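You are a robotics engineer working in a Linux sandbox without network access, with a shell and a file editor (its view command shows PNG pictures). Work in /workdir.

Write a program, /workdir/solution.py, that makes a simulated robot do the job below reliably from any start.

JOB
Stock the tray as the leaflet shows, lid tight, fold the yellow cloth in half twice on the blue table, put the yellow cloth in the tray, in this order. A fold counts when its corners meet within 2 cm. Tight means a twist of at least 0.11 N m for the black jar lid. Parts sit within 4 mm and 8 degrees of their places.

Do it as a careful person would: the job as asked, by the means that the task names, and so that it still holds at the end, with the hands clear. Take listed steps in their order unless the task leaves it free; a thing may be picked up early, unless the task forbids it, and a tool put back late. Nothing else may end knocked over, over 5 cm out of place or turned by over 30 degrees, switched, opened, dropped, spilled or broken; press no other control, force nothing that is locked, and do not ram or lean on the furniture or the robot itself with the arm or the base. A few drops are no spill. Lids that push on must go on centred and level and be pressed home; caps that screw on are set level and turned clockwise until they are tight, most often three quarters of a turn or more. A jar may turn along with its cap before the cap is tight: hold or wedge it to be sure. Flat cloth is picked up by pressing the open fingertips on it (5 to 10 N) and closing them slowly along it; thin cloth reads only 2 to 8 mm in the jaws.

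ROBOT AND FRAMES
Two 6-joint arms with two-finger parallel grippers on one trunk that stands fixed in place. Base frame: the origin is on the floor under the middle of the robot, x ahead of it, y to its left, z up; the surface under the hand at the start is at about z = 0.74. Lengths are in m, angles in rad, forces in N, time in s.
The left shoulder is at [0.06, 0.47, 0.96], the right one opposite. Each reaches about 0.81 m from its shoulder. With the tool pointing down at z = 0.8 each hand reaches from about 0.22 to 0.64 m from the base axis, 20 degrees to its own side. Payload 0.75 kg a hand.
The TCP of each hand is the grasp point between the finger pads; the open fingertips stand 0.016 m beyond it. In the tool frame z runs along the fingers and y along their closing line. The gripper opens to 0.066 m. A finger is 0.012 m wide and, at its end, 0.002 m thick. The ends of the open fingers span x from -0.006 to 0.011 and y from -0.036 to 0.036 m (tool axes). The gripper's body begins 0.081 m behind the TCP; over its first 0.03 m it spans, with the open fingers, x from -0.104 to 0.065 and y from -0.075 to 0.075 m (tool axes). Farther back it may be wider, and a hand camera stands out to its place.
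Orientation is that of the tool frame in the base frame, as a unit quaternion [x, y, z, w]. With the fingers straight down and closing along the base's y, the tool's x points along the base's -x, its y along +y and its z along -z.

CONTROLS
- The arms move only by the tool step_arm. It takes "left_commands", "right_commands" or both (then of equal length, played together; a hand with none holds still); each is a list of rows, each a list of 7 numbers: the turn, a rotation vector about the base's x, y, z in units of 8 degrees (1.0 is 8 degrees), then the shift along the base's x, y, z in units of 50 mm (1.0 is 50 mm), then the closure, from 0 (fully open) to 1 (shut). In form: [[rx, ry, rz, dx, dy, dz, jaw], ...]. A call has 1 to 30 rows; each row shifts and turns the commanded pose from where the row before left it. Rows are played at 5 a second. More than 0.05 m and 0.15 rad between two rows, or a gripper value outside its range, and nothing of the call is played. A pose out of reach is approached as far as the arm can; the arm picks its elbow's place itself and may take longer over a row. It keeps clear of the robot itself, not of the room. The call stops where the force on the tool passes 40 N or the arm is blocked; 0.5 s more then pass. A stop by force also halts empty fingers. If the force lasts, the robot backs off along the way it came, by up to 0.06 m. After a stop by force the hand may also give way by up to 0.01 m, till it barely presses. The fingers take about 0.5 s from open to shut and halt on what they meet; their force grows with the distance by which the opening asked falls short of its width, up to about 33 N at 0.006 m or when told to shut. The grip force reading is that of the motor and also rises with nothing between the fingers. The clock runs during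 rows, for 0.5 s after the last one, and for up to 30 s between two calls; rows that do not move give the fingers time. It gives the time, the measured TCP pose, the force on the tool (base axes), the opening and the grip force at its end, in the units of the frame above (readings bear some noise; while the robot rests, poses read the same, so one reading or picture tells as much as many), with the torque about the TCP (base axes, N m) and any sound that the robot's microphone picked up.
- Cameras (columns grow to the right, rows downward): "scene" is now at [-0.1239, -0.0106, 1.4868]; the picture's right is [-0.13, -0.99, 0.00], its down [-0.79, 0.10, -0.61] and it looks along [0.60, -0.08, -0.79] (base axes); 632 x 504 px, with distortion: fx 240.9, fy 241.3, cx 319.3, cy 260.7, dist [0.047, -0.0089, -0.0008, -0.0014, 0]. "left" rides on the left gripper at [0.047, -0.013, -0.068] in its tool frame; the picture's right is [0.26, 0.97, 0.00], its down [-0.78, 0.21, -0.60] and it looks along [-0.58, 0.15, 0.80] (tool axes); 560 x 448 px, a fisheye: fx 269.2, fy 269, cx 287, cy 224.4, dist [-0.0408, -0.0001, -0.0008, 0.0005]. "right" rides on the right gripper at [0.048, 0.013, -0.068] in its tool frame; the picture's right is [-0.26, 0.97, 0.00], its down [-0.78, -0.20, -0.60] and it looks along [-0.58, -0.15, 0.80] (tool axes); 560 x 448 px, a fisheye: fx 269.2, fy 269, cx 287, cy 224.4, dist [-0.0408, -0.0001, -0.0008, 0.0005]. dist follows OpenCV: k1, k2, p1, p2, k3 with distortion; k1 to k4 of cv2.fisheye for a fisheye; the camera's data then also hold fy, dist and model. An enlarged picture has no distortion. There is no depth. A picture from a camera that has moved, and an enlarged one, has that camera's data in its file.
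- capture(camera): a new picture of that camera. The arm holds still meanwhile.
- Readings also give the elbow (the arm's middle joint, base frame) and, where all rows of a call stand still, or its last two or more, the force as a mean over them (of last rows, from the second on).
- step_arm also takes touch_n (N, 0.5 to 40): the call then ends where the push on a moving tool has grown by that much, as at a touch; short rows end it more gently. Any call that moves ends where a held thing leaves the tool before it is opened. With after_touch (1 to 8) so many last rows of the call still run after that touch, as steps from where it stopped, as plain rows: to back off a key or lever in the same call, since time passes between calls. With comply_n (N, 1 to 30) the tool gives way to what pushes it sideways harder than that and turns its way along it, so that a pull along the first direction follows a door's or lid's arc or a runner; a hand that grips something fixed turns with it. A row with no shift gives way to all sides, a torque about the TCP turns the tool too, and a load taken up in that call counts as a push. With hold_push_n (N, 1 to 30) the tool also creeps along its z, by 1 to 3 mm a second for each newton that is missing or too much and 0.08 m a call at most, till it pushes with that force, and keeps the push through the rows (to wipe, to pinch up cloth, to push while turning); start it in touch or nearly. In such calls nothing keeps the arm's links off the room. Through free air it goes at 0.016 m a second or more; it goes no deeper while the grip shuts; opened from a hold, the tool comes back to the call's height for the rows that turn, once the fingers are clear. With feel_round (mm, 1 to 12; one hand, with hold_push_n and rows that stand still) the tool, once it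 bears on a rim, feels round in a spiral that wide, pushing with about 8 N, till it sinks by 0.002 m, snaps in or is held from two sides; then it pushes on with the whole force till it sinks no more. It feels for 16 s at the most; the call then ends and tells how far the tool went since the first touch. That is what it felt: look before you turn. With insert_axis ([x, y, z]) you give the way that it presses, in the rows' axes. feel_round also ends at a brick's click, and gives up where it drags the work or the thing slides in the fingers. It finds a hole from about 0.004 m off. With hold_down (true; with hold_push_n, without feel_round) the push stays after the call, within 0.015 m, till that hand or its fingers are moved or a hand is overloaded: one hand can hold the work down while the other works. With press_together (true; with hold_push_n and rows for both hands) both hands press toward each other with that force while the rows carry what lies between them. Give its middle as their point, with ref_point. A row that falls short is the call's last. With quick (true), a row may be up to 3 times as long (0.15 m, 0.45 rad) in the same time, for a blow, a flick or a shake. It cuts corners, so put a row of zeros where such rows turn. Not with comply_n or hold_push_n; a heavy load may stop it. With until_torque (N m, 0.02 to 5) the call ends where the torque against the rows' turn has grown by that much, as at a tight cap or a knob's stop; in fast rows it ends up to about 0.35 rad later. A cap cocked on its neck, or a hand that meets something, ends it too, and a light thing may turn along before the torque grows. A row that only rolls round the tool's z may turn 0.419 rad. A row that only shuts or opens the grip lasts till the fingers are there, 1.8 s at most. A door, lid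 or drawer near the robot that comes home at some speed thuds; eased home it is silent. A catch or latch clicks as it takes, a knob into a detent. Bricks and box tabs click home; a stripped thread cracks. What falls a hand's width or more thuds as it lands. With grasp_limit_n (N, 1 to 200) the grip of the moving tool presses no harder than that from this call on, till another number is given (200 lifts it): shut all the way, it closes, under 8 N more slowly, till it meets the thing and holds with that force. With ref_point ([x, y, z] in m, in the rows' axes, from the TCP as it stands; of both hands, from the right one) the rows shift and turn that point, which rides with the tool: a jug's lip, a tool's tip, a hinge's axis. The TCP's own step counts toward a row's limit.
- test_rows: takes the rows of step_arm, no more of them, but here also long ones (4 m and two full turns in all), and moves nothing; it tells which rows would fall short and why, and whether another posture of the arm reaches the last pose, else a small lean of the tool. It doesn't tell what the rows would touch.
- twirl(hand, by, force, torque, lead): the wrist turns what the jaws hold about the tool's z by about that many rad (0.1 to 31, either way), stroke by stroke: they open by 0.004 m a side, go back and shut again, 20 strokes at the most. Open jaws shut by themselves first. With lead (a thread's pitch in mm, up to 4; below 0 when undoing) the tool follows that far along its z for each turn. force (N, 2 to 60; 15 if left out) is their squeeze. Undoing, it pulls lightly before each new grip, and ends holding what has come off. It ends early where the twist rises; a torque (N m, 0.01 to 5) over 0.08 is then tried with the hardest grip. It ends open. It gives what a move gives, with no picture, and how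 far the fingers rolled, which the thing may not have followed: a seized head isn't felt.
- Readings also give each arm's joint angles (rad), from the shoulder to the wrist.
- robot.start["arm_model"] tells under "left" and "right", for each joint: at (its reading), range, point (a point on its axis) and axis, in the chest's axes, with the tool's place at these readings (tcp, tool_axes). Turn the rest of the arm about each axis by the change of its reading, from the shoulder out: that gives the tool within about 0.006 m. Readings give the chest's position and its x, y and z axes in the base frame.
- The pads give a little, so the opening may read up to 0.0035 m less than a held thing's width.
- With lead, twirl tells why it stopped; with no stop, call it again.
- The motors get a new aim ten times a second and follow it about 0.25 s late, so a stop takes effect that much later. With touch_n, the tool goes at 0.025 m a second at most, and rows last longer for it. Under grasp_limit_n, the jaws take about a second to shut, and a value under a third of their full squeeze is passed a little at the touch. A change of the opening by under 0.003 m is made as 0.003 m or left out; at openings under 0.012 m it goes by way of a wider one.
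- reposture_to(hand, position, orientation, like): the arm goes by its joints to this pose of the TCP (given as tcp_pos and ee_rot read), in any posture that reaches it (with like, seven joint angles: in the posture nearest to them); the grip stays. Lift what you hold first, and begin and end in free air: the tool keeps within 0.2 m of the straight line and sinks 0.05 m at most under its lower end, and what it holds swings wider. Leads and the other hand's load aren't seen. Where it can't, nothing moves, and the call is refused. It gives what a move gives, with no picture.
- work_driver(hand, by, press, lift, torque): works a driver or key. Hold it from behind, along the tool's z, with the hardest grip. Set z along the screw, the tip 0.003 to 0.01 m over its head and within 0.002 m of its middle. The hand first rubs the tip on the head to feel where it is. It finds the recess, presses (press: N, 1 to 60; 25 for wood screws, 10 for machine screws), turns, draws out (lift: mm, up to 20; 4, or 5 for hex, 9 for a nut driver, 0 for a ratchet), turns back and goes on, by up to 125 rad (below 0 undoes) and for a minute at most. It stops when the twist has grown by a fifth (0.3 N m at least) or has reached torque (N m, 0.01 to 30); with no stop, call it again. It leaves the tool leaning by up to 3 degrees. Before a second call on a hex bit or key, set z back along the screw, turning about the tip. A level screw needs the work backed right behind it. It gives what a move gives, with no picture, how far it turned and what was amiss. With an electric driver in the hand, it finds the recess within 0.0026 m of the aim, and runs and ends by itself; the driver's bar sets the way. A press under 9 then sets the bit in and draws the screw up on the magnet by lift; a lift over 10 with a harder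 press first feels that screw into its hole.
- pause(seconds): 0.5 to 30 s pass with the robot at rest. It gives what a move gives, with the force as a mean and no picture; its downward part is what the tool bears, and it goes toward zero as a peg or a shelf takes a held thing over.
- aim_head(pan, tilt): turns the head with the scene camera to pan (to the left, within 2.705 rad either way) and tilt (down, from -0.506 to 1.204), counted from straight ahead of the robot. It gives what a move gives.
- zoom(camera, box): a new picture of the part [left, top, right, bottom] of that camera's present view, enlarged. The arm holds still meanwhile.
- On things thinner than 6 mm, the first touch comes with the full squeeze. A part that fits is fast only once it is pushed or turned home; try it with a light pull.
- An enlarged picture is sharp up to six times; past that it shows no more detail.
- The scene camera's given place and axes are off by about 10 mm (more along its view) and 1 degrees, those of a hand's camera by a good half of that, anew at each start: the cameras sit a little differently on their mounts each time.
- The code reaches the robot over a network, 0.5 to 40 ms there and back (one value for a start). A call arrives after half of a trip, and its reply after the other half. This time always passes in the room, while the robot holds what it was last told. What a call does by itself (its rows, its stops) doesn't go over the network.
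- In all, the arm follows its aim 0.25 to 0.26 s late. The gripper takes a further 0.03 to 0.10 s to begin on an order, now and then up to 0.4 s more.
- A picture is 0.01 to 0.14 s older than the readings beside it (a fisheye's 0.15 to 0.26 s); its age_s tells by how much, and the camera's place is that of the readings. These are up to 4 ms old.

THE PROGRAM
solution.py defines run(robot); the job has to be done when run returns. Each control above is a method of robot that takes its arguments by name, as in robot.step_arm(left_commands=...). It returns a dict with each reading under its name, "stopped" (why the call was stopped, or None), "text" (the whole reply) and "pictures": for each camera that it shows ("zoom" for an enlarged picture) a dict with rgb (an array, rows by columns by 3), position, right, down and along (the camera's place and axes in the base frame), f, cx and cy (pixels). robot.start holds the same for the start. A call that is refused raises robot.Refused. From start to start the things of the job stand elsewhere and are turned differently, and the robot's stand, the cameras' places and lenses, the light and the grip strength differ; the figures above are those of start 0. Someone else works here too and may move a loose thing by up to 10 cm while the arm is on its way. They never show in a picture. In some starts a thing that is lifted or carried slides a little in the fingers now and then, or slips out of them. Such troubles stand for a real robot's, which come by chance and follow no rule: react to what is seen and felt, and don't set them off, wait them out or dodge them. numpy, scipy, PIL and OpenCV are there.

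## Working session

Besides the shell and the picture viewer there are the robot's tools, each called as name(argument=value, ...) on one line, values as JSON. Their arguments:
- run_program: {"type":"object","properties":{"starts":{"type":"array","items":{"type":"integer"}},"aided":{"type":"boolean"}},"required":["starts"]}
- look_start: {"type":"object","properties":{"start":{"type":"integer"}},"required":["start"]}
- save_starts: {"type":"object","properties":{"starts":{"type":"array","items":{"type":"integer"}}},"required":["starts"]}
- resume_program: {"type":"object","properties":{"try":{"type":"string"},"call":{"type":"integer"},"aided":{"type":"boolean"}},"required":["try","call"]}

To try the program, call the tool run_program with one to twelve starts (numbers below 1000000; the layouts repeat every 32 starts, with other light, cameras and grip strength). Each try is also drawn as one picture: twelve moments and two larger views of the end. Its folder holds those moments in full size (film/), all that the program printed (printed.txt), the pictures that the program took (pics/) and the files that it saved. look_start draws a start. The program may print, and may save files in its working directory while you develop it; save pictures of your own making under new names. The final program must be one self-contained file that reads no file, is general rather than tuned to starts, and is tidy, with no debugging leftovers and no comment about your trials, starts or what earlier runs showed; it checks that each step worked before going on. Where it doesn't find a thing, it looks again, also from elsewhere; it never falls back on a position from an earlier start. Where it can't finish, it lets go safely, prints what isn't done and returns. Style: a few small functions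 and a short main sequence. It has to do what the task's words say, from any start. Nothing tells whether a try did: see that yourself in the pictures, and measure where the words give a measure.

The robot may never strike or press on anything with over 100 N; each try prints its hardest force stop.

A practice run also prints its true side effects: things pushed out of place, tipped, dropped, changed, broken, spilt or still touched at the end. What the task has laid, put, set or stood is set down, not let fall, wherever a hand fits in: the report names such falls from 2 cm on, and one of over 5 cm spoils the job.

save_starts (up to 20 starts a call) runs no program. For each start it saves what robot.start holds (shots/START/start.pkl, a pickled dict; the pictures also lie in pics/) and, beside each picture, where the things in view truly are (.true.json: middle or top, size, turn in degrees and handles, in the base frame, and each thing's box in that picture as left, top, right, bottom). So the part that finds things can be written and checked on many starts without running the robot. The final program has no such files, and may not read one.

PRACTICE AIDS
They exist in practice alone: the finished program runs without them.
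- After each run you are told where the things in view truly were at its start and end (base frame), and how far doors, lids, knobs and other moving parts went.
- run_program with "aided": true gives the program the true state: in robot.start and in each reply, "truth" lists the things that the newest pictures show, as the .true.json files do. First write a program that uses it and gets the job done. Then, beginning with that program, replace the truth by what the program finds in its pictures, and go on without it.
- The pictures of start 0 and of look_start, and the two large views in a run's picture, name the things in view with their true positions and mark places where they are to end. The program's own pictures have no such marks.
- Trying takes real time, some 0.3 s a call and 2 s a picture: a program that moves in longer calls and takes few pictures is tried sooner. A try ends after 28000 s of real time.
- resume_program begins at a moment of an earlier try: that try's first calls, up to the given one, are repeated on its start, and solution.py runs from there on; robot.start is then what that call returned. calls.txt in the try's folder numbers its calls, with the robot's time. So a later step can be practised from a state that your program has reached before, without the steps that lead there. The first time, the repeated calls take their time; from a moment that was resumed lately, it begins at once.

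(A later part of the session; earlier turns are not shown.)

```bash
cd /workdir; cat src/90_main.py; cat src/85_handling.py
```

```text
# ---------------------------------------------------------------- the job

CLOSE = 0.0205  # the mismatch up to which a fold's corners are taken to meet


def set_up(bench):
    bench.park()
    bench.find_tray()
    bench.calibrate()
    bench.map_table()


def fold_twice(bench, limit):
    """Spread the cloth and fold it twice; gives its outline, or None after opening a fold that missed by over the limit."""
    outline = spread(bench)
    for name in "first", "second":
        outline = fold(bench, outline if name == "first" else turn_strip(bench, outline))
        print(f"The corners of the {name} fold seem about {1000 * mismatch(outline):.0f} mm apart.")
        if mismatch(outline) > limit and bench.time < PATIENCE:
            return unfold(bench, outline)
    return outline


def fold_and_stow(bench):
    """Fold the cloth and put it in the tray. While there is time, begin again whenever that goes wrong."""
    bench.heap = bench.heap[:0]
    for attempt in range(12):
        limit = CLOSE + 0.0003 * attempt ** 2
        try:
            checkpoint(bench, "cloth")  #DEV
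            if (folded := fold_twice(bench, limit)) is None:
                continue
            if mismatch(stow(bench, folded), 1) > limit + 0.012 and bench.time < PATIENCE:
                raise Trouble("the cloth came undone on its way into the tray")
            doubt = " Not done: its corners may be over 2 cm apart." if mismatch(folded) > CLOSE else ""
            return print("The cloth is in the tray." + doubt)
        except (Trouble, ValueError, bench.robot.Refused) as trouble:
            if bench.time > PATIENCE:
                raise
            print(f"Beginning the cloth again: {trouble}.")
            put_down(bench)
            take_back(bench)
    raise Trouble("the cloth could not be folded")


def run(robot):
    robot = Rec(robot)  #DEV
    bench = Bench(robot)
    jar, lid, *others = bench.parts
    steps = [("find the tray", set_up),
             ("stock the jar", stock, jar), ("set its lid on", stock, lid), ("tighten the lid", tighten, lid),
             *[("stock the " + part.name, stock, part) for part in others],
             ("fold the cloth and put it in the tray", fold_and_stow)]
    while steps:
        _, step, *things = steps[0]
        try:
            step(bench, *things)
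        except (Trouble, ValueError, robot.Refused) as trouble:
            print(f"Stopped: {trouble}. Not done: " + "; ".join(name for name, *_ in steps))
            return put_down(bench)
        trace("done", steps[0][0]); report() if "stick" in steps[0][0] else 0; checkpoint(bench, "step")  #DEV
        steps.pop(0)
# ---------------------------------------------------------------- handling the cloth

PATIENCE = 1200  # the robot's time after which a fold is not opened again; spreading ends a quarter later
SPANS = {1: 0.03, 4: 0.04}  # by layers: how far apart the fingers are set down for a pinch at the rim
# by layers and hand, for the ridge of a fold: the fingers' span, their inset from the side and their offset from the middle
RIDGES = {1: ((0.036, 0.022, -0.002), (0.036, 0.017, -0.002)), 2: ((0.037, 0.022, -0.0025), (0.036, 0.017, -0.0015))}


class Pick(namedtuple("Pick", "cost spot pose span")):
    """A tool pose from which the fingers, set down a span apart, pinch the cloth at a spot."""

    def moved(self, by):
        return self._replace(pose=shifted(self.pose, by), spot=self.spot._replace(at=self.spot.at + by, rim=self.spot.rim + by))


def fingertips(arm):
    return apply(arm.pose, TIPS)


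def level(point, height=0.0):
    return np.r_[point[:2], TABLE + height]


def holding(*arms):
    return all(arm.closure == 1 and arm.width > 0.0008 for arm in arms)


def heading_of(arm, turn=0.0):
    """The hand's heading after turning it by some degrees, as far as its wrist can roll all over the table."""
    ahead = bearing(arm.pose[:3, 3] - arm.shoulder)
    heading = ahead + wrapped(bearing(np.cross(arm.pose[:3, 1], UP)) - ahead) + turn
    return np.clip(heading, -130 - 35 * arm.sign, 130 - 35 * arm.sign)


def reaching(arm, grip, least=0):
    """Tool pose for this pose of the fingertips, tilted outward as far as the reach needs."""
    axis = unit(np.cross(grip[:3, 3] - arm.shoulder, UP))
    poses = [nudged(grip, np.r_[0, 0, 0, np.radians(tilt) * axis]) @ frame(-TIPS) for tilt in range(least, 75, 3)]
    return next((pose for pose in poses if arm.stretch(pose) < REACH - 0.018), poses[-1])


def carry(grips, way, speed=0.2):
    """Take the cloth through the poses of the way, in which `grips` gives each hand's fingertips."""
    def misses(pose):
        return max(length(fingertips(arm) - (pose @ grip)[:3, 3]) for arm, grip in grips.items())

    for _ in range(3):  # near the end of its reach, an arm's own friction can stop a move
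        stopped = together({arm: [reaching(arm, pose @ grip) for pose in way] for arm, grip in grips.items()}, speed)
        if not holding(*grips) or not stopped and misses(way[-1]) < 0.015:
            break
        way = way[np.argmin([misses(pose) for pose in way]):]
    if not holding(*grips) or misses(way[-1]) > 0.025:
        raise Trouble("the cloth could not be carried")


def draw_along(arm, points, turn=0.0, speed=0.2):
    carry({arm: tool((0, 0, 0), heading_of(arm, turn))}, [frame(point) for point in points], speed)


def toe(lean):
    """A leaning finger stands on its corner."""
    return TIPS + (np.clip(lean / 800, -0.006, 0.007), 0, 0)


def pinching(bench, arm, spot, heading, lean, things):
    """A way to close the fingers over the rim at a spot, with the outer one on the table."""
    span, rise = SPANS[spot.layers], THICK * (spot.layers - 0.4)
    centre = frame(level(spot.at + (0.008 - span / 2) * spot.out, rise / 2), rise / span * np.cross(UP, spot.out))
    pose = centre @ tool((0, 0, 0), heading, lean) @ frame(-toe(lean))
    roll = abs(wrapped(heading - bearing(spot.at - arm.shoulder))) / 90
    cost = effort(arm, pose, span, things) if bench.on_table(spot.at + 0.008 * spot.out) else np.inf
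    return Pick(cost + abs(lean) / 12 + roll ** 2 + max(arm.stretch(pose) - 0.57, 0) * 100, spot, pose, span)


def best_pinching(bench, arm, spots, headings=None, leans=(0, 10, 20, -10, -20, 28, 36)):
    things, best = bench.obstacles(), Pick(np.inf, None, None, None)
    for lean in leans:
        for spot in spots if abs(lean) / 12 < best.cost else ():
            picks = [pinching(bench, arm, spot, heading, lean, things)
                     for heading in headings or bearing(spot.out) + np.array([90, -90])]
            best = min(best, *picks, key=lambda pick: pick.cost)
    return best


def bearing_down(*arms, sliding=None, push=6):
    """Options of a move that presses straight down: the soft arms are aimed aslant, but not along a way of sliding."""
    aslant = sum(unit(arm.give(-UP)) for arm in arms)
    return {"hold_push_n": push, "insert_axis": unit(aslant if sliding is None else aslant - sliding * (sliding @ aslant)).tolist()}


def sweep(arm, spot):
    """Bear down on the open fingertips and close them, while the inner one keeps its place and the outer one the table."""
    arm.play(arm.rest(5), **bearing_down(arm))
    start, span, arm.drive[1] = arm.pose, arm.width, 1
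    inward, rise = np.array([0, -np.sign(start[:3, 1] @ spot.out), 0]) / 2, THICK * (spot.layers - 0.4)
    pivot = frame(apply(start, TIPS + span * inward) + arm.give(-2 * spot.out))
    widths = np.linspace(span, 0, 10)
    rolls = [rise * (1 / max(width, 0.018) - 1 / max(span, 0.018)) * np.cross(UP, spot.out) for width in widths]
    poses = [pivot @ frame(turn=roll) @ frame(turn=turn_of(start)) @ frame(-TIPS - width * inward)
             for width, roll in zip(widths, rolls)]
    rows, arm.closure = arm.rows(poses + poses[-1:], [1] * 11), 1.0
    rows = [row[:6] + [closure_for(width)] for row, width in zip(rows, [span, *widths])]
    arm.play(rows + arm.rest(2), **bearing_down(arm, sliding=spot.out))
    trace("sweep", arm.side, arm.width, "moved", np.round(1000 * (fingertips(arm) - apply(start, TIPS)), 1), "of", round(500 * span), arm.force)  #DEV
    if arm.width > 0.012:
        arm.closure = closure_for(arm.width)


def pinch(bench, arm, pick):
    """Pinch the cloth up where the hand's camera finds the spot; gives whether the hand holds it."""
    for _ in range(3 * (pick.cost < np.inf)):
        arm.closure = closure_for(pick.span)
        bench.travel(arm, arm.within_reach(pick.pose @ frame((0, 0, -0.09))))
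        radius = length(pick.spot.rim - pick.spot.at).max() + 0.06
        shift, miss = Outline(bench, arm.look(), pick.spot.at, radius, pick.spot.layers).shift_of(pick.spot)
        trace("spot", arm.side, pick.spot.at, np.round(shift * 1000), round(miss * 1000, 1))  #DEV
        if miss > 0.0045:
            break
        pick = pick.moved(shift)
        arm.move(raised(pick.pose, 0.03))
        arm.lower(shifted(pick.pose, unit(arm.give(UP)) * (0.004 + 0.001 * pick.spot.layers)))
        for _ in range(2):
            if arm.closure < 1:
                sweep(arm, pick.spot)
        trace("off", np.round(1000 * (fingertips(arm) - apply(pick.pose, TIPS) + pick.span / 2 * pick.spot.out), 1))  #DEV
        arm.rise(0.008, grasp_limit_n=4 if pick.spot.layers == 1 else 200)
        arm.play(arm.rest())
        trace("pinch", arm.side, pick.spot.at, round(bearing(pick.spot.out)), np.round(pick.pose[:3, 2], 2), "width", arm.width, 0, "tips", fingertips(arm), "truth", cloth_truth(arm), arm.reply[arm.side + "_grip_force"])  #DEV
        if holding(arm):
            return True
        pick = pick.moved(-0.006 * pick.spot.out)
        release(arm, width=pick.span)
    return False


def pinch_all(bench, picks):
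    return all(pinch(bench, arm, pick) for arm, pick in picks.items())


def release(*arms, width=0.04, back=0.045):
    for arm in arms:
        arm.closure = closure_for(width)
    poses = {arm: raised(arm.pose, width / 2 * abs(arm.pose[2, 1])) for arm in arms}  # a tilted hand's lower finger sinks
    together({arm: [pose] * 4 + [arm.within_reach(raised(pose @ frame(-back * UP), up)) for up in (0, 0.07)]
              for arm, pose in poses.items()}, 0.12, grasp_limit_n=200)


def put_down(bench):
    """Whatever the hands still hold of the cloth, lay it on the free table."""
    for arm in bench.arms[::-1]:
        if holding(arm) and not (arm is bench.right and holding(bench.left)):
            way = [level(fingertips(arm), 0.4), bench.spot(0.16, 0.16, 0.4), bench.spot(0.16, aside(bench, 0.1, 0.2), 0.05)]
            together({arm: [reaching(arm, tool(point, heading_of(arm))) for point in way]})
        release(arm)
        bench.park(arm)


def aside(bench, y, least):
    """How far from the tray to work so as to be at this y between the arms, but at least so far."""
    return max(y - bench.spot(0, 0)[1], least)


def between(bench):
    """The level pose between the two pinches whose y axis points from the right one to the left one."""
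    left, right = map(fingertips, bench.arms)
    return frame((left + right) / 2, np.radians(bearing(left - right) - 90) * UP)


def over_edge(bench, y, *path):
    """Level poses at these distances behind the table's near edge and heights over it, y to the left of the tray."""
    return [frame(bench.spot(x, y, z), turn_of(bench.desk)) for x, z in path]


def lay_out(bench, margin, drop):
    """Let the cloth hang from both hands by this drop before the table, draw it over the near edge and lower it."""
    yaw, span = bearing(bench.desk[:3, 0]), min(length(fingertips(bench.left) - fingertips(bench.right)), 0.34)
    turn, apart = wrapped(yaw - bearing(between(bench)[:3, 0])), np.clip((0.26 - span) * 5, 0, 0.5)
    trace("apart", round(span, 3), round(turn))  #DEV
    grips = {arm: frame((0, arm.sign * span / 2, 0), (-arm.sign * apart, 0, 0)) @ tool((0, 0, 0), heading_of(arm, turn) - yaw)
             for arm in bench.arms}
    start, way = between(bench), over_edge(bench, margin + span / 2, (0.07, drop + 0.05), (-0.03, drop + 0.03),
                                           (-0.03, drop - 0.05), (0.1, drop - 0.09), (drop - 0.025, 0.11))
    start[2, 3] = max(start[2, 3] + 0.1, TABLE + 0.14)
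    carry(grips, [nudged(start, part * gap(start, way[0])) for part in np.linspace(0, 1, 5)] + way[1:2])
    carry(grips, way[2:], 0.12)
    things, paths = bench.obstacles(), {}
    for arm in bench.arms:
        poses = [reaching(arm, tool(level(fingertips(arm) + (0.12 - z) * 0.7 * bench.desk[:3, 0], z), heading_of(arm)))
                 for z in np.arange(0.02, 0.1, 0.01)]
        paths[arm] = [next((pose for pose in poses if clearance(pose, 0.05, things) > 0.008), arm.pose)]
    together(paths, 0.12)


def bear_on(bench, poses, spans, push, **options):
    """Press on the cloth with the fingertips, so far apart, from these tool poses."""
    for (arm, pose), span in zip(poses.items(), spans):
        arm.closure = closure_for(span)
        bench.travel(arm, arm.within_reach(raised(pose, 0.05)))
        arm.move(arm.within_reach(raised(pose, 0.03)))
        arm.lower(raised(pose, 0.002))
    play_both({arm: arm.rest(5) for arm in poses}, **bearing_down(*poses, push=push), **options)
    for arm in poses:
        arm.drive[1] = 1
        trace("bear", arm.side, np.round(gap(poses[arm], arm.pose) * ([1e3] * 3 + [57] * 3), 1), arm.force)  #DEV


def lift(*arms):
    """Come up off the cloth: at first the arms only unbend."""
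    poses = {arm: arm.pose for arm in arms}
    play_both({arm: arm.rows([shifted(arm.pose, 0.012 * unit(arm.give(UP)))], [2]) for arm in arms})
    together({arm: [arm.within_reach(raised(pose, 0.05))] for arm, pose in poses.items()}, 0.1)


def ridging(bench, arm, at, heading, least):
    """The first lean from `least` on with which a hand can stand on a place of the cloth, and its pose there."""
    things = bench.obstacles()
    for lean in range(-least, -40, -4):
        pose = nudged(tool(at, heading, lean), (0, 0, 0, 0, 0.008, 0)) @ frame(-toe(lean))
        if effort(arm, pose, 0.04, things) < np.inf and arm.stretch(pose) < REACH - 0.012:
            return lean, pose
    raise Trouble("the cloth lies out of reach")


def gather(bench, poses, spans, layers):
    """Close the pressing fingers on the ridge that rises between them, and lift it; gives whether they hold it.

    A ridge that is too thin or too thick to hold both layers at the open left side is smoothed out again.
    """
    def jaws(widths):
        rows = {arm: [[0.0] * 6 + [max(closure_for(width), arm.closure)] for width in widths] for arm in poses}
        return play_both(rows, **bearing_down(*poses, push=8))

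    bear_on(bench, poses, spans, 8)
    state(bench, "down", True)  #DEV
    for _ in range(3):  # the call may end early, where the ridge shifts in the fingers
        stopped = jaws([*np.arange(min(arm.width for arm in poses), 0, -0.004), 0, 0, 0])
        trace("closed", spans, [(a.side, a.width) for a in poses], (stopped or "")[:60])  #DEV
        if not stopped:
            break
    if all(0.0008 < arm.width < 0.0095 for arm in poses) and (layers == 1 or 0.0025 < bench.left.width < 0.0058):
        for arm in poses:
            arm.closure = 1.0
    else:
        jaws(np.arange(0.004, max(spans) + 0.008, 0.004))
    lift(*poses)
    state(bench, "risen" if holding(*poses) else "failed", True)  #DEV
    return holding(*poses)


# ---------------------------------------------------------------- spreading the cloth

# two tips and the picks to take them: none for a left hand that keeps its hold, only the left one's to fetch the right tip
Chord = namedtuple("Chord", "cost picks left right")


def trail(bench, over, out):
    """Lift the cloth over a place with the left hand, let it hang, and draw it out on the table; the fingers close along `out`."""
    arm, way = bench.left, unit(bench.spot(0.3, 0.4) - bench.spot(0, 0))
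    start = bench.spot(0.03, aside(bench, -0.135, 0.02))
    draw_along(arm, [level(fingertips(arm), 0.05), level(over, 0.25)])
    path = [(0.12, 0.48), (0, 0.48), (0.03, 0.44), (0.13, 0.39), (0.29, 0.23), (0.445, 0.04), (0.465, 0.02)]
    draw_along(arm, [level(start + far * way, z) for far, z in path], wrapped(2 * (bearing(way) - bearing(out))) / 2, 0.17)


def shake_out(bench, outline, last):
    """Trail the cloth out by a tip, and give that tip's doubt. What lies farthest from the last hold is likely a corner."""
    tips, choices = list(outline.tips()), []
    fars = [0.2 if last is None else length(tip.at - last.at) for tip in tips]
    for tip, far in zip(tips, fars):
        pick = best_pinching(bench, bench.left, outline.spots(tip))
        doubt = min(tip.doubt, 1) if far > max(0.25, max(fars) - 0.02) else tip.doubt + 1
        choices.append((pick.cost / 4 + doubt + 5 * (far < 0.12), doubt, pick))
    for _, doubt, pick in sorted(choices, key=lambda c: c[0])[:4]:
        if pinch(bench, bench.left, pick):
            trail(bench, (pick.spot.at + outline.centre) / 2, pick.spot.out)
            return doubt
    raise Trouble("the cloth could not be picked up")


def hands_apart(one, other):
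    return all(hand_distance(apply(inv(a) @ b, BODY), OPEN).min() > 0.02 for a, b in ((one, other), (other, one)))


def chords(bench, outline, last, known):
    """Pairs of places by which the cloth may hang open. What is `known` of a tip counts more than its looks."""
    left, right = bench.arms
    tips = [tip._replace(doubt=min([tip.doubt, 3] + [k.doubt for k in known + [last] if k and length(k.at - tip.at) < 0.06]))
            for tip in outline.tips()]
    lefts = [({left: best_pinching(bench, left, outline.spots(tip))}, tip) for tip in tips] + [({}, last)] * holding(left)
    for fetching, tip in lefts[:len(tips)]:
        pick = best_pinching(bench, right, outline.spots(tip))
        for picks, other in lefts:
            far, doubts = length(other.at - tip.at), tip.doubt + min(other.doubt, 3)
            effort_left = picks[left].cost / 4 + 1.5 * holding(left) if picks else 0
            opposite = far > 0.35 and last and length(other.at - last.at) < 0.06 and outline.share < 0.7
            if opposite:  # hung from opposite corners, the cloth would fold in two
                side = best_pinching(bench, right, outline.beside(tip, 0.09))
                yield Chord(effort_left + side.cost / 4 + doubts + 2, {**picks, right: side}, other, tip._replace(doubt=3))
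            if 0.18 < far < 0.35:
                cost = effort_left + np.clip(3 * (1 - outline.share), 0.3, 1.5) * doubts
                cost += abs(far - 0.305) / 0.04 + outline.bulge(tip.at, other.at) / 0.01 + 4 * (far < 0.28 and outline.share > 0.6)
                if not known:
                    yield Chord(cost + fetching[left].cost / 4 + 8, fetching, other, tip)
                if cost + pick.cost < np.inf and (other.at - tip.at) @ bench.desk[:3, 1] > -0.05:
                    if hands_apart(pick.pose, picks[left].pose if picks else left.pose):
                        yield Chord(cost + pick.cost / 4, {**picks, right: pick}, other, tip)


def fetch(bench, chord):
    """Draw the tip in the left hand to where the right one can take it; gives the places of the chord's tips then."""
    arm, goal = bench.left, bench.spot(0.06, aside(bench, -0.1, 0.07))
    away = chord.left.at - goal
    turn = wrapped(2 * (bearing(away) - bearing(chord.picks[arm].spot.out))) / 2
    draw_along(arm, [level(fingertips(arm), 0.04), level(goal + 0.03 * unit(away), 0.04), level(goal, 0.015)], turn, 0.15)
    release(arm)
    return [chord.right._replace(at=goal), chord.left._replace(at=goal + unit(away) * min(length(away), 0.3))]


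def free_edge(bench, outline, flaw):
    """The picks at the two ends of the cloth's near edge, if that lies flat, whole and within reach."""
    end = outline.end(-bench.desk[:3, 0], 0.06)
    trace("step", round(outline.share, 2), "end", round(end.width, 3), round(end.flaw, 3), round(bearing(end.pose[:3, 0])))  #DEV
    if outline.share > 0.6 and abs(end.width - SIDE) < 0.028 and end.flaw < flaw:
        picks = {arm: best_pinching(bench, arm, [outline.on_end(end, arm.sign)], [bearing(end.pose[:3, 0]) + 90 * arm.sign])
                 for arm in bench.arms}
        return picks if all(pick.cost < np.inf for pick in picks.values()) else None


def lies_flat(bench, outline, flaw):
    """Whether the cloth lies open and square to the table, but for this flaw at a corner, where both hands reach its middle."""
    quad = outline.quad()
    x, y, _ = quad.pose[:3, 3] - bench.spot(0.195, aside(bench, 0.06, 0.2))
    trace("flat", np.round(quad.sides * 1000), np.round(quad.flaws * 1000), round(x, 3), round(y, 3), round(bearing(quad.pose[:3, 0])))  #DEV
    return (np.abs(quad.sides - SIDE + 0.003).max() < 0.01 and quad.flaws.max() < flaw and abs(x) < 0.026 and abs(y) < 0.05
            and abs(bearing(quad.pose[:3, 0]) - bearing(bench.desk[:3, 0])) < 10)


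def touching(bench, arm, *places):
    """The ways to have the shut fingertips on these places: the effort and the tool poses of each."""
    things = bench.obstacles()
    ways = [[reaching(arm, tool(place, heading), 12) for place in places] for heading in range(0, 360, 30)]
    return [(cost, way) for way in ways if (cost := sum(effort(arm, pose, 0, things) for pose in way)) < np.inf]


def smooth(bench, quad):
    """Stroke the worst dog-ear flat while the other hand holds the cloth down; gives whether the hands reached it."""
    k = quad.flaws.argmax()
    (arm, holder), corner, out = bench.arms[::1 if k < 2 else -1], quad.corners[k], quad.pose[:3, :3] @ towards(45 + 90 * k)
    strokes = touching(bench, arm, corner - (0.03 + 1.5 * quad.flaws[k]) * out, corner + 0.004 * out)
    holds = touching(bench, holder, corner - 0.26 * out)
    ways = [(cost + more, *stroke, hold) for cost, stroke in strokes for more, (hold,) in holds if hands_apart(stroke[0], hold)]
    trace("smooth", k, len(strokes), len(holds), len(ways))  #DEV
    if ways:
        _, start, end, hold = min(ways, key=lambda way: way[0])
        bear_on(bench, {holder: hold}, [0], 10, hold_down=True)
        bear_on(bench, {arm: start}, [0], 6)
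        arm.move(raised(end, fingertips(arm)[2] - corner[2]), speed=0.008, **bearing_down(arm, sliding=out))
        lift(arm)
        lift(holder)
    return bool(ways)


def spread(bench):
    """Open the cloth out until it lies flat before the robot; gives its outline."""
    left, doubt, lays, flaw, known = bench.left, 3, 0, 0.0115, []
    while bench.time < 1.25 * PATIENCE:
        last = Tip(level(fingertips(left)), None, doubt) if holding(left) else None
        bench.park(*[arm for arm in bench.arms if not holding(arm)])
        outline = see_cloth(bench)
        snap(bench, "spread", outline)  #DEV
        if not last and outline.share > 0.85 and lies_flat(bench, outline, 0.04):
            outline = see_closely(bench, outline.centre, 1)
            if lies_flat(bench, outline, flaw):
                return outline
            flaw += 0.003  # a kink that has set may never come out
            if outline.quad().flaws.max() > flaw and smooth(bench, outline.quad()):
                continue
        edge = free_edge(bench, outline, np.clip(0.01 + 0.008 * lays, 0.02, 0.036)) if lays < 10 else None
        if edge and last:
            release(left)
            continue
        choices = chords(bench, outline, last, known) if not edge and lays < 6 and outline.share > 0.25 else []
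        chord, known = min((chord for chord in choices if chord.cost < 16), key=lambda chord: chord.cost, default=None), []
        trace("chord", *((round(chord.cost, 1), {a.side: p.spot.at.round(2)[:2] for a, p in chord.picks.items()}, round(chord.left.doubt, 1), round(chord.right.doubt, 1)) if chord else ()))  #DEV
        picks = chord.picks if chord else edge
        if holding(left) and (not picks or left in picks):
            release(left)
            if not picks:
                bench.park()
                outline = see_cloth(bench)
        if not picks:
            doubt, lays = shake_out(bench, outline, last), 0
        elif not pinch_all(bench, picks):
            release(*picks)
            lays += 1.5
        elif bench.right not in picks:
            known, lays = fetch(bench, chord), lays + 0.5
        else:
            margin, drop = (0.085, 0.29) if edge or chord.right.doubt < 2 or outline.share > 0.7 else (0.1, 0.26)
            lay_out(bench, aside(bench, -0.08, margin), drop)
            release(*bench.arms[not edge:])
            doubt, lays = 0.5 + (0 if edge else chord.left.doubt), lays + (1.5 if chord and outline.share > 0.7 else 1)
    raise Trouble("the cloth could not be spread out")


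# ---------------------------------------------------------------- folding the cloth

def mismatch(outline, turned=0):
    """How far apart a fold's corners seem to lie: layers that miss each other lengthen its sides and blunt its open corners.

    Its crease is turned so many quarters from the far side.
    """
    quad = outline.quad()
    sides, flaws = np.roll([quad.sides, quad.flaws], turned, 1)
    excess = np.abs(sides - SIDE * np.tile([2 / outline.layers, 0.5], 2) + 0.005).max() - 0.005
    return 0.012 + (excess + flaws[1:3 if outline.layers == 2 else 2].max()) / 2


def fold(bench, outline):
    """Lift the cloth along its middle so that its halves hang together, and draw it over the near edge onto the table."""
    first = outline.layers == 1
    spans, insets, offsets = np.transpose(RIDGES[outline.layers])
    for wider in 0, 0.004, 0.007, 0.002:
        quad = outline.quad()
        half, yaw = (quad.sides[0] + quad.sides[2]) / 4, bearing(quad.pose[:3, 0])
        places = apply(quad.pose, np.c_[offsets, (half - insets) * (1, -1), (0, 0)])
        stands = {arm: ridging(bench, arm, at, yaw + 90 * arm.sign, 8 if first else 18) for arm, at in zip(bench.arms, places)}
        if gather(bench, {arm: pose for arm, (_, pose) in stands.items()}, spans + wider, outline.layers):
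            break
        release(*bench.arms)
        outline = see_closely(bench, outline.centre, outline.layers)
    else:
        raise Trouble("the cloth could not be lifted along its middle")
    apart = (fingertips(bench.left) - fingertips(bench.right)) @ quad.pose[:3, 1]
    grips = {arm: tool((0, arm.sign * apart / 2, 0), 90 * arm.sign, lean) for arm, (lean, _) in stands.items()}
    y = aside(bench, 0.06, 0.2) if first else aside(bench, 0.0, 0.125)
    carry(grips, [raised(quad.pose, 0.17), *over_edge(bench, y, (0.07, 0.2), (-0.03, 0.19))], 0.15)
    path = (-0.03, 0.075), (0.04, 0.06), (0.15, 0.055), (0.172, 0.04), (0.185, 0.018 + 0.003 * outline.layers)
    carry(grips, over_edge(bench, y, *path), 0.11)
    release(*grips, width=0.035, back=0.03)
    return see_closely(bench, bench.spot(0.11, y), 2 * outline.layers)


def turn_strip(bench, outline):
    """Draw the strip round under two fingertips, till its right end faces the robot."""
    start = outline.quad().pose
    goal = frame(bench.spot(0.185, aside(bench, 0.045, 0.125), start[2, 3] - TABLE), turn_of(bench.desk) - np.pi / 2 * UP)
    grips = {arm: tool((0.035 * arm.sign, 0.12 * arm.sign, 0), 130 - 40 * arm.sign) for arm in bench.arms}
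    bear_on(bench, {arm: reaching(arm, start @ grip) for arm, grip in grips.items()}, (0, 0), 6)
    way = [nudged(start, gap(start, goal) * np.repeat([min(1.4 * part, 1), part], 3)) for part in np.linspace(0, 1, 7)[1:]]
    spots = {arm: shifted(grip, apply(inv(start), fingertips(arm)) - grip[:3, 3]) for arm, grip in grips.items()}
    together({arm: [reaching(arm, pose @ grip) for pose in way] for arm, grip in spots.items()}, 0.11,
             **bearing_down(*grips, sliding=np.eye(3)[0]))
    lift(*grips)
    return see_closely(bench, goal[:3, 3], 2)


def stow(bench, outline):
    """Draw the folded cloth by its last crease round and over the tray's wall, so that its layers stay flat."""
    arm, (left, _, _, right) = bench.right, outline.quad().corners
    spot = outline.spot((left + right) / 2, unit(np.cross(left - right, UP)))
    if not pinch(bench, arm, best_pinching(bench, arm, [spot], [bearing(spot.out) + 90], (12, 20, 28, 36, 44))):
        raise Trouble("the folded cloth could not be picked up")
    state(bench, "stow1")  #DEV
    well, height = bench.tray.pose @ frame((*Tray.WELL, 0)), 0.055
    (x, y, _), yaw = apply(inv(well), spot.at - SIDE / 4 * spot.out), np.radians(wrapped(bearing(spot.out) - bearing(well[:3, 0])))
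    way = [frame((x + 0.075 * np.sin(a), y - 0.05 + 0.05 * np.cos(a), z), (yaw * (1 - a / 1.57) - a) * UP)
           for a, z in zip(np.linspace(0, 1.57, 6), np.repeat([0.04, height], 3))]
    way += [frame((0, 0.03, height), -1.57 * UP), frame((0, -0.005, 0.02), -1.57 * UP)]
    for part in (way[:2], way[2:]):
        carry({arm: tool((SIDE / 4 - 0.032, 0, 0), 90, 12)}, [well @ pose for pose in part], 0.08)
    release(arm, width=0.05)
    return see_closely(bench, well[:3, 3], 4, in_tray=True)


def unfold(bench, outline):
    """Open a folded cloth again: trail it out by its top layer, taken near an open corner."""
    arm, quad = bench.left, outline.quad()
    corner = outline.points[length(outline.points - quad.corners[1]).argmin()]
    _, pose = ridging(bench, arm, corner + quad.pose[:3, :3] @ (0.04, -0.04, 0), bearing(quad.pose[:3, 1]), 0)
    if any(gather(bench, {arm: pose}, [span], 1) for span in (0.028, 0.034, 0.024)):
        trail(bench, outline.centre, quad.pose[:3, 0])


def take_back(bench):
    """If the cloth is in the tray, bring it back onto the table."""
    for span in (0.03, 0.04, 0.024, 0.035):
        try:
            middle = see_closely(bench, apply(bench.tray.pose, (*Tray.WELL, 0)), 4, in_tray=True).centre
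        except Trouble:
            return
        if gather(bench, {bench.right: ridging(bench, bench.right, middle, 90, 0)[1]}, [span], 1):
            put_down(bench)
```

```bash
cd /workdir; cat src/80_cloth.py; for s in 324 325 328 329 330 333 339 347 348 349 350 351; do echo "== $s"; cat runs/048_start$s/printed.txt | tail -12; tail -1 runs/048_start$s/calls.txt | cut -c1-120; done
```

```text
# ---------------------------------------------------------------- seeing the cloth

SIDE, THICK = 0.32, 0.002  # of the square cloth

Spot = namedtuple("Spot", "at out layers rim")  # a place on the rim, the way out from there, and the rim round it
Tip = namedtuple("Tip", "at sides doubt")  # the doubt is under 1.5 for a true corner lying flat
End = namedtuple("End", "pose width flaw")  # x points out of a square end; the flaw is how far it is from square
# corners from the far left one on, anticlockwise; the sides that end in them; how far the cloth keeps from each corner
Quad = namedtuple("Quad", "pose corners sides flaws")


class Outline:
    """The cloth's outline in one picture, on the table or else in the tray."""

    def __init__(self, bench, view, centre=(0.53, 0.1), radius=0.46, layers=1, in_tray=False):
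        grid = plane_grid(np.subtract(centre[:2], radius), np.add(centre[:2], radius), 0.001,
                          TABLE + THICK * layers + Tray.FLOOR * in_tray)
        pixels = view.project(grid)
        rgb = sample(view.plain, pixels)
        yellow = rgb @ ((-1.2, 2.4, -1.2) if in_tray else (1, 1, -2)) / (rgb.sum(-1) + 15) > 0.13
        zone = bench.tray.covers(grid - (0.012, 0, 0), 0.014)
        shown = view.contains(pixels) & (zone if in_tray else bench.on_table(grid, 0.002) & ~zone)
        yellow = cv2.morphologyEx(np.uint8(yellow & shown & (rgb.sum(-1) > 75)), cv2.MORPH_OPEN, np.ones((2, 2)), anchor=(0, 0))
        rims = cv2.findContours(largest(yellow > 0), cv2.RETR_EXTERNAL, cv2.CHAIN_APPROX_NONE)[0]
        if not rims or len(rims[0]) < (200 if in_tray else 100):
            raise Trouble("the cloth was not found")
        j, i = rims[0][:, 0].T
        self.share, self.centre = cv2.contourArea(rims[0]) / 1e6 / SIDE ** 2, grid[i, j].mean(0)
        free = cv2.erode(np.uint8(shown), np.ones((5, 5)), borderValue=0)[i, j] & ~view.hidden(grid[i, j])
        along = np.cumsum(np.r_[0, length(np.diff(cv2.blur(grid[i, j], (1, 5)), axis=0))])
        even = np.searchsorted(along, np.arange(0, along[-1], 0.001))
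        self.points, self.free, self.view, self.layers = grid[i, j][even], free[even] > 0, view, layers

    def tips(self):
        """The outline's pointed places."""
        points = self.points
        before, after = np.roll(points, 12, 0) - points, np.roll(points, -12, 0) - points
        sharp = (unit(before) * unit(after)).sum(1)
        peaks = sharp == np.max([np.roll(sharp, k) for k in range(-10, 11)], 0)
        for k in np.flatnonzero(peaks & (sharp > -0.7) & (np.cross(before, after)[:, 2] < 0)):
            arms = [(k + way * np.arange(4, 24)) % len(points) for way in (1, -1)]
            if self.free[np.concatenate(arms)].all():
                middles = np.array([points[arm].mean(0) for arm in arms])
                sides = unit([np.linspace(-1, 1, len(arm)) @ (points[arm] - points[k]) for arm in arms])
                bent = max(np.cross(points[arm] - middle, side)[:, 2].std() for arm, middle, side in zip(arms, middles, sides))
                meet = middles[0] + sides[0] * np.linalg.lstsq(sides.T * [1, -1], middles[1] - middles[0], rcond=None)[0][0]
                blunt, angle = length(points - meet).min(), np.degrees(np.arccos(np.clip(sides[0] @ sides[1], -1, 1)))
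                at = meet if blunt < 0.003 else points[k]
                doubt = max(blunt + 2 * bent - 0.003, 0) / 0.002 + abs(angle - 90) / 10 + self.creases(at, sides)
                yield Tip(at, sides, doubt)

    def creases(self, at, sides):
        """How strongly shadows of folds or other layers show just inside a tip."""
        patch = at + plane_grid((0.004, 0.004), (0.036, 0.036), 0.001, 0)[..., :2] @ sides
        shade = np.log(blur(sample(self.view.rgb, self.view.project(patch))[..., :2].sum(-1), 1.5) + 1)
        return np.clip((np.percentile(np.hypot(*np.gradient(shade)), 95) - 0.01) / 0.015, 0, 2.5)

    def spot(self, at, out, around=0.045):
        return Spot(at, out, self.layers, self.points[length(self.points - at) < around][::round(around / 0.015)])

    def spots(self, tip):
        """The two places beside a tip where the fingers can close along one of its sides."""
        wide = max(abs(np.cross(*tip.sides)[2]), 0.6)
        return [self.spot(tip.at + 0.011 / wide * edge, -side) for edge, side in (tip.sides, tip.sides[::-1])]

    def on_end(self, end, side):
        """The place on a square end beside its left (1) or right (-1) corner, clear of a dog-ear."""
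        corner = apply(end.pose, (0, -side * end.width / 2, 0))
        inset = max(0.017, 0.006 + 1.4 * length(self.points - corner).min())
        return self.spot(corner + side * inset * end.pose[:3, 1], end.pose[:3, 0])

    def beside(self, tip, far):
        """The two places on the rim this far from a tip."""
        k = length(self.points - tip.at).argmin()
        runs = [self.points[(k + round(way * far * 1000) + np.array([-15, 0, 15])) % len(self.points)] for way in (1, -1)]
        return [self.spot(at, unit(np.cross(after - before, UP))) for before, at, after in runs]

    def bulge(self, start, end):
        """How far the rim keeps from the straight line between two of its places."""
        return cKDTree(self.points).query(np.linspace(start, end, 12)[2:-2])[0].max()

    def shift_of(self, spot):
        """How far the rim round a spot has to be shifted to lie on this outline, and how well it then does."""
        shifts = plane_grid((-0.03, -0.03), (0.03, 0.03), 0.001, 0).reshape(-1, 3)
        rim = spot.rim[self.view.contains(self.view.project(spot.rim))]
        misses = np.minimum(cKDTree(self.points).query(rim + shifts[:, None])[0], 0.006).mean(1)
        best = (misses + 0.02 * length(shifts)).argmin()
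        return shifts[best], misses[best]

    def end(self, out, depth=0.1):
        """The best fit of a square end that faces about this way."""
        fits = []
        for turn in np.radians(bearing(out) + np.arange(-40, 40.1, 0.5)):
            x, y, _ = apply(frame(turn=-turn * UP), self.points).T
            x, y = x[x > x.max() - depth], y[x > x.max() - depth]
            front, left, right = (np.median(v[v > v.max() - 0.015]) for v in (x, y, -y))
            misses = np.abs([x - front, y - left, y + right]).min(0)
            pose = frame(turn=turn * UP) @ frame((front, (left - right) / 2, self.centre[2]))
            fits.append((np.minimum(misses, 0.008).mean(), pose, left + right))
        _, pose, width = min(fits, key=lambda fit: fit[0])
        edge = [(0, y, 0) for y in np.linspace(-width, width, 30) / 2] + [(-0.035, y / 2, 0) for y in (-width, width)]
        return End(pose, width, cKDTree(self.points).query(apply(pose, edge))[0].max())

    def quad(self):
        """The four straight sides that fit the outline best."""
        middle, _, angle = cv2.minAreaRect(np.float32(self.points[:, :2]))
        lines = []
        for turn in np.radians(wrapped(4 * angle) / 4 + np.arange(0, 360, 90)):
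            out, along, _ = apply(inv(frame((*middle, 0), turn * UP)), self.points).T
            out[abs(along) > 0.8 * along.max()] = -1
            side = self.points[out > out.max() - 0.04, :2]
            dx, dy, x, y = cv2.fitLine(np.float32(side * 1000), cv2.DIST_WELSCH, 0, 0.01, 0.001).ravel()
            lines.append((dy, -dx, (dx * y - dy * x) / 1000))
        meets = np.cross(lines, np.roll(lines, -1, 0)).astype(float)
        corners = meets / meets[:, 2:] * (1, 1, self.centre[2])
        pose = frame(corners.mean(0), np.radians(bearing([1, -1, -1, 1] @ corners)) * UP)
        return Quad(pose, corners, length(corners - np.roll(corners, 1, 0)), cKDTree(self.points).query(corners)[0])


def see_cloth(bench):
    return Outline(bench, bench.look(bench.spot(0.2, 0.3), 0.33))


def see_closely(bench, centre, layers, in_tray=False):
    """The outline of the flat or folded cloth that lies round this centre."""
    bench.park()
    outline = Outline(bench, bench.look(centre, 0.21 if layers < 4 else 0.14), centre, 0.3, layers, in_tray)
    quad = outline.quad(); trace("quad", layers, np.round(quad.sides * 1000), np.round(quad.flaws * 1000), quad.pose[:3, 3], round(bearing(quad.pose[:3, 0]), 1)); state(bench, "seen%d" % (layers + in_tray))  #DEV
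    return outline


== 324
The corners of the first fold seem about 17 mm apart.
The corners of the second fold seem about 21 mm apart.
The corners of the first fold seem about 18 mm apart.
The corners of the second fold seem about 19 mm apart.
The cloth is in the tray.
947 1480.3 s zoom
== 325
The corners of the first fold seem about 17 mm apart.
The corners of the second fold seem about 16 mm apart.
The cloth is in the tray.
683 909.0 s zoom
== 328
The corners of the first fold seem about 17 mm apart.
The corners of the second fold seem about 25 mm apart.
Stopped: the cloth could not be spread out. Not done: fold the cloth and put it in the tray
1069 1557.6 s step_arm
== 329
The corners of the first fold seem about 21 mm apart.
The corners of the first fold seem about 22 mm apart.
The corners of the first fold seem about 18 mm apart.
The corners of the second fold seem about 19 mm apart.
The cloth is in the tray.
808 1184.3 s zoom
== 330
The corners of the first fold seem about 15 mm apart.
Beginning the cloth again: the cloth could not be lifted along its middle.
The corners of the first fold seem about 20 mm apart.
Stopped: the cloth could not be lifted along its middle. Not done: fold the cloth and put it in the tray
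898 1354.1 s step_arm
== 333
The corners of the first fold seem about 16 mm apart.
The corners of the second fold seem about 39 mm apart.
The corners of the first fold seem about 18 mm apart.
The corners of the second fold seem about 55 mm apart.
The corners of the first fold seem about 21 mm apart.
The corners of the second fold seem about 20 mm apart.
The cloth is in the tray.
998 1557.6 s zoom
== 339
The corners of the first fold seem about 16 mm apart.
The corners of the second fold seem about 17 mm apart.
The cloth is in the tray.
698 1007.0 s zoom
== 347
The corners of the first fold seem about 17 mm apart.
The corners of the second fold seem about 33 mm apart.
The corners of the first fold seem about 19 mm apart.
The corners of the second fold seem about 29 mm apart.
The cloth is in the tray. Not done: its corners may be over 2 cm apart.
905 1320.2 s zoom
== 348
The corners of the first fold seem about 28 mm apart.
The corners of the first fold seem about 20 mm apart.
The corners of the second fold seem about 27 mm apart.
The corners of the first fold seem about 20 mm apart.
The corners of the second fold seem about 22 mm apart.
The cloth is in the tray. Not done: its corners may be over 2 cm apart.
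1002 1597.3 s zoom
== 349
The corners of the first fold seem about 23 mm apart.
The corners of the first fold seem about 22 mm apart.
The corners of the first fold seem about 19 mm apart.
The corners of the second fold seem about 21 mm apart.
The cloth is in the tray. Not done: its corners may be over 2 cm apart.
919 1369.8 s zoom
== 350
The corners of the first fold seem about 32 mm apart.
Stopped: the cloth could not be spread out. Not done: fold the cloth and put it in the tray
1091 1548.1 s step_arm
== 351
The corners of the first fold seem about 16 mm apart.
The corners of the second fold seem about 27 mm apart.
The corners of the first fold seem about 18 mm apart.
The corners of the second fold seem about 23 mm apart.
The cloth is in the tray. Not done: its corners may be over 2 cm apart.
849 1272.1 s zoom
```

```bash
cd /workdir; ls runs/048_start325; ls dev | tr '\n' ' '; echo; ls /tmp/*.py | tail -20; grep -il "corner" runs/048_start325/* 2>/dev/null
```

```text
calls.txt
film
film.png
pics
printed.txt
solution.py
__pycache__ access.py apart.py bear.py bite.py brief.py cal1.pkl cal12.pkl cal8.pkl calib1.py calib2.py calib3.py calib4.py call.py chk85.py chk86.py chk87.py chk88.py chk89.py chk90.py clothview.py corner1.py deck.py design.py dummy.py e47.py edgefit.py end48.py ends.py f2.py f2pics.py f3.py f4.py f41.py f5.py f6.py f7.py farend.py find.py find2.py find3.py flats.py fric.py fric2.py fric3.py fric4.py g.pkl g47.py grips.py h43.py h44.py h44b.py h44c.py h45.py h45b.py h45c.py h47.py harness.py held.py held2.py held3.py history.py intray.py k44.py k45.py kink.py lab.py landing.py lays.py lids.py lint.py mont.py n1.py n1b.py n2.py old80.txt old80d.txt old80e.txt old80f.txt old85.txt old85b.txt old85c.txt old85d.txt old85e.txt old85f.txt old85g.txt p2.py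 pairs.py pinches.py pinchstats.py plan.py planall.py prepinch.py prof.py prof2.py q46.py quad.py quad2.py quad3.py r48.py r49.py rel.py replay.py risen.py s47.py seat2.py second.py shear.py smoke.py smoke_h.py smoke_u.py sn44.py snapn.py snaps.py sol.py spotstats.py st.py stocks.py t.py t48.py tails.py tipcrops.py tipdata.py tops.json traygeo.py traymove.py twist.py v45.py walk.py wall.py 
/tmp/a.py
/tmp/h3.py
/tmp/l.py
/tmp/none.py
/tmp/sm.py
/tmp/sol_042.py
/tmp/solution_048.py
/tmp/t.py
runs/048_start325/printed.txt
runs/048_start325/solution.py
```

```bash
cd /workdir; cat dev/end48.py | head -60; python3 dev/end48.py
```

```text
import numpy as np, itertools
C={324:[[0.469,-0.193,0.764],[0.465,-0.196,0.752],[0.479,-0.194,0.753],[0.485,-0.203,0.747]],
325:[[0.449,-0.071,0.756],[0.459,-0.097,0.753],[0.463,-0.073,0.747],[0.456,-0.071,0.748]],
329:[[0.478,-0.199,0.747],[0.474,-0.21,0.756],[0.468,-0.205,0.753],[0.459,-0.204,0.758]],
333:[[0.47,-0.209,0.755],[0.47,-0.204,0.748],[0.473,-0.206,0.747],[0.443,-0.208,0.756]],
339:[[0.473,-0.154,0.754],[0.471,-0.179,0.762],[0.476,-0.155,0.749],[0.473,-0.155,0.75]],
347:[[0.457,-0.176,0.762],[0.465,-0.178,0.747],[0.489,-0.185,0.754],[0.468,-0.197,0.763]],
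348:[[0.471,-0.207,0.762],[0.463,-0.21,0.75],[0.475,-0.2,0.751],[0.428,-0.234,0.756]],
349:[[0.457,-0.2,0.751],[0.451,-0.202,0.757],[0.458,-0.21,0.769],[0.463,-0.22,0.755]],
351:[[0.466,-0.194,0.762],[0.445,-0.19,0.754],[0.475,-0.192,0.759],[0.482,-0.204,0.755]]}
for s,c in C.items():
    c=np.array(c)*1000; d=lambda i,j,k=3:round(np.linalg.norm((c[i]-c[j])[:k]))
    P=((0,1),(1,2),(2,3),(3,0),(0,2),(1,3))
    o=np.argsort(c[:,2])
    print(s,'3d',[d(*p) for p in P],'xy',[d(*p,2) for p in P],'from mean',round(np.linalg.norm(c-c.mean(0),axis=1).max()),'by height',[(int(k),*np.round(c[k]-c[o[0]]).astype(int).tolist()) for k in o])
324 3d [13, 14, 12, 25, 15, 22] xy [5, 14, 11, 19, 10, 21] from mean 14 by height [(3, 0, 0, 0), (1, -20, 7, 5), (2, -6, 9, 6), (0, -16, 10, 17)]
325 3d [28, 25, 7, 11, 17, 27] xy [28, 24, 7, 7, 14, 26] from mean 19 by height [(2, 0, 0, 0), (3, -7, 2, 1), (1, -4, -24, 6), (0, -14, 2, 9)]
329 3d [15, 8, 10, 23, 13, 16] xy [12, 8, 9, 20, 12, 16] from mean 12 by height [(0, 0, 0, 0), (2, -10, -6, 6), (1, -4, -11, 9), (3, -19, -5, 11)]
333 3d [9, 4, 31, 27, 9, 28] xy [5, 4, 30, 27, 4, 27] from mean 22 by height [(2, 0, 0, 0), (1, -3, 2, 1), (0, -3, -3, 8), (3, -30, -2, 9)]
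339 3d [26, 28, 3, 4, 6, 27] xy [25, 25, 3, 1, 3, 24] from mean 20 by height [(2, 0, 0, 0), (3, -3, 0, 1), (0, -3, 1, 5), (1, -5, -24, 13)]
347 3d [17, 26, 26, 24, 34, 25] xy [8, 25, 24, 24, 33, 19] from mean 19 by height [(1, 0, 0, 0), (2, 24, -7, 7), (0, -8, 2, 15), (3, 3, -19, 16)]
348 3d [15, 16, 58, 51, 14, 43] xy [9, 16, 58, 51, 8, 42] from mean 38 by height [(1, 0, 0, 0), (2, 12, 10, 1), (3, -35, -24, 6), (0, 8, 3, 12)]
349 3d [9, 16, 18, 21, 21, 22] xy [6, 11, 11, 21, 10, 22] from mean 14 by height [(0, 0, 0, 0), (3, 6, -20, 4), (1, -6, -2, 6), (2, 1, -10, 18)]
351 3d [23, 30, 14, 20, 10, 40] xy [21, 30, 14, 19, 9, 40] from mean 23 by height [(1, 0, 0, 0), (3, 37, -14, 1), (2, 30, -2, 5), (0, 21, -4, 8)]
```

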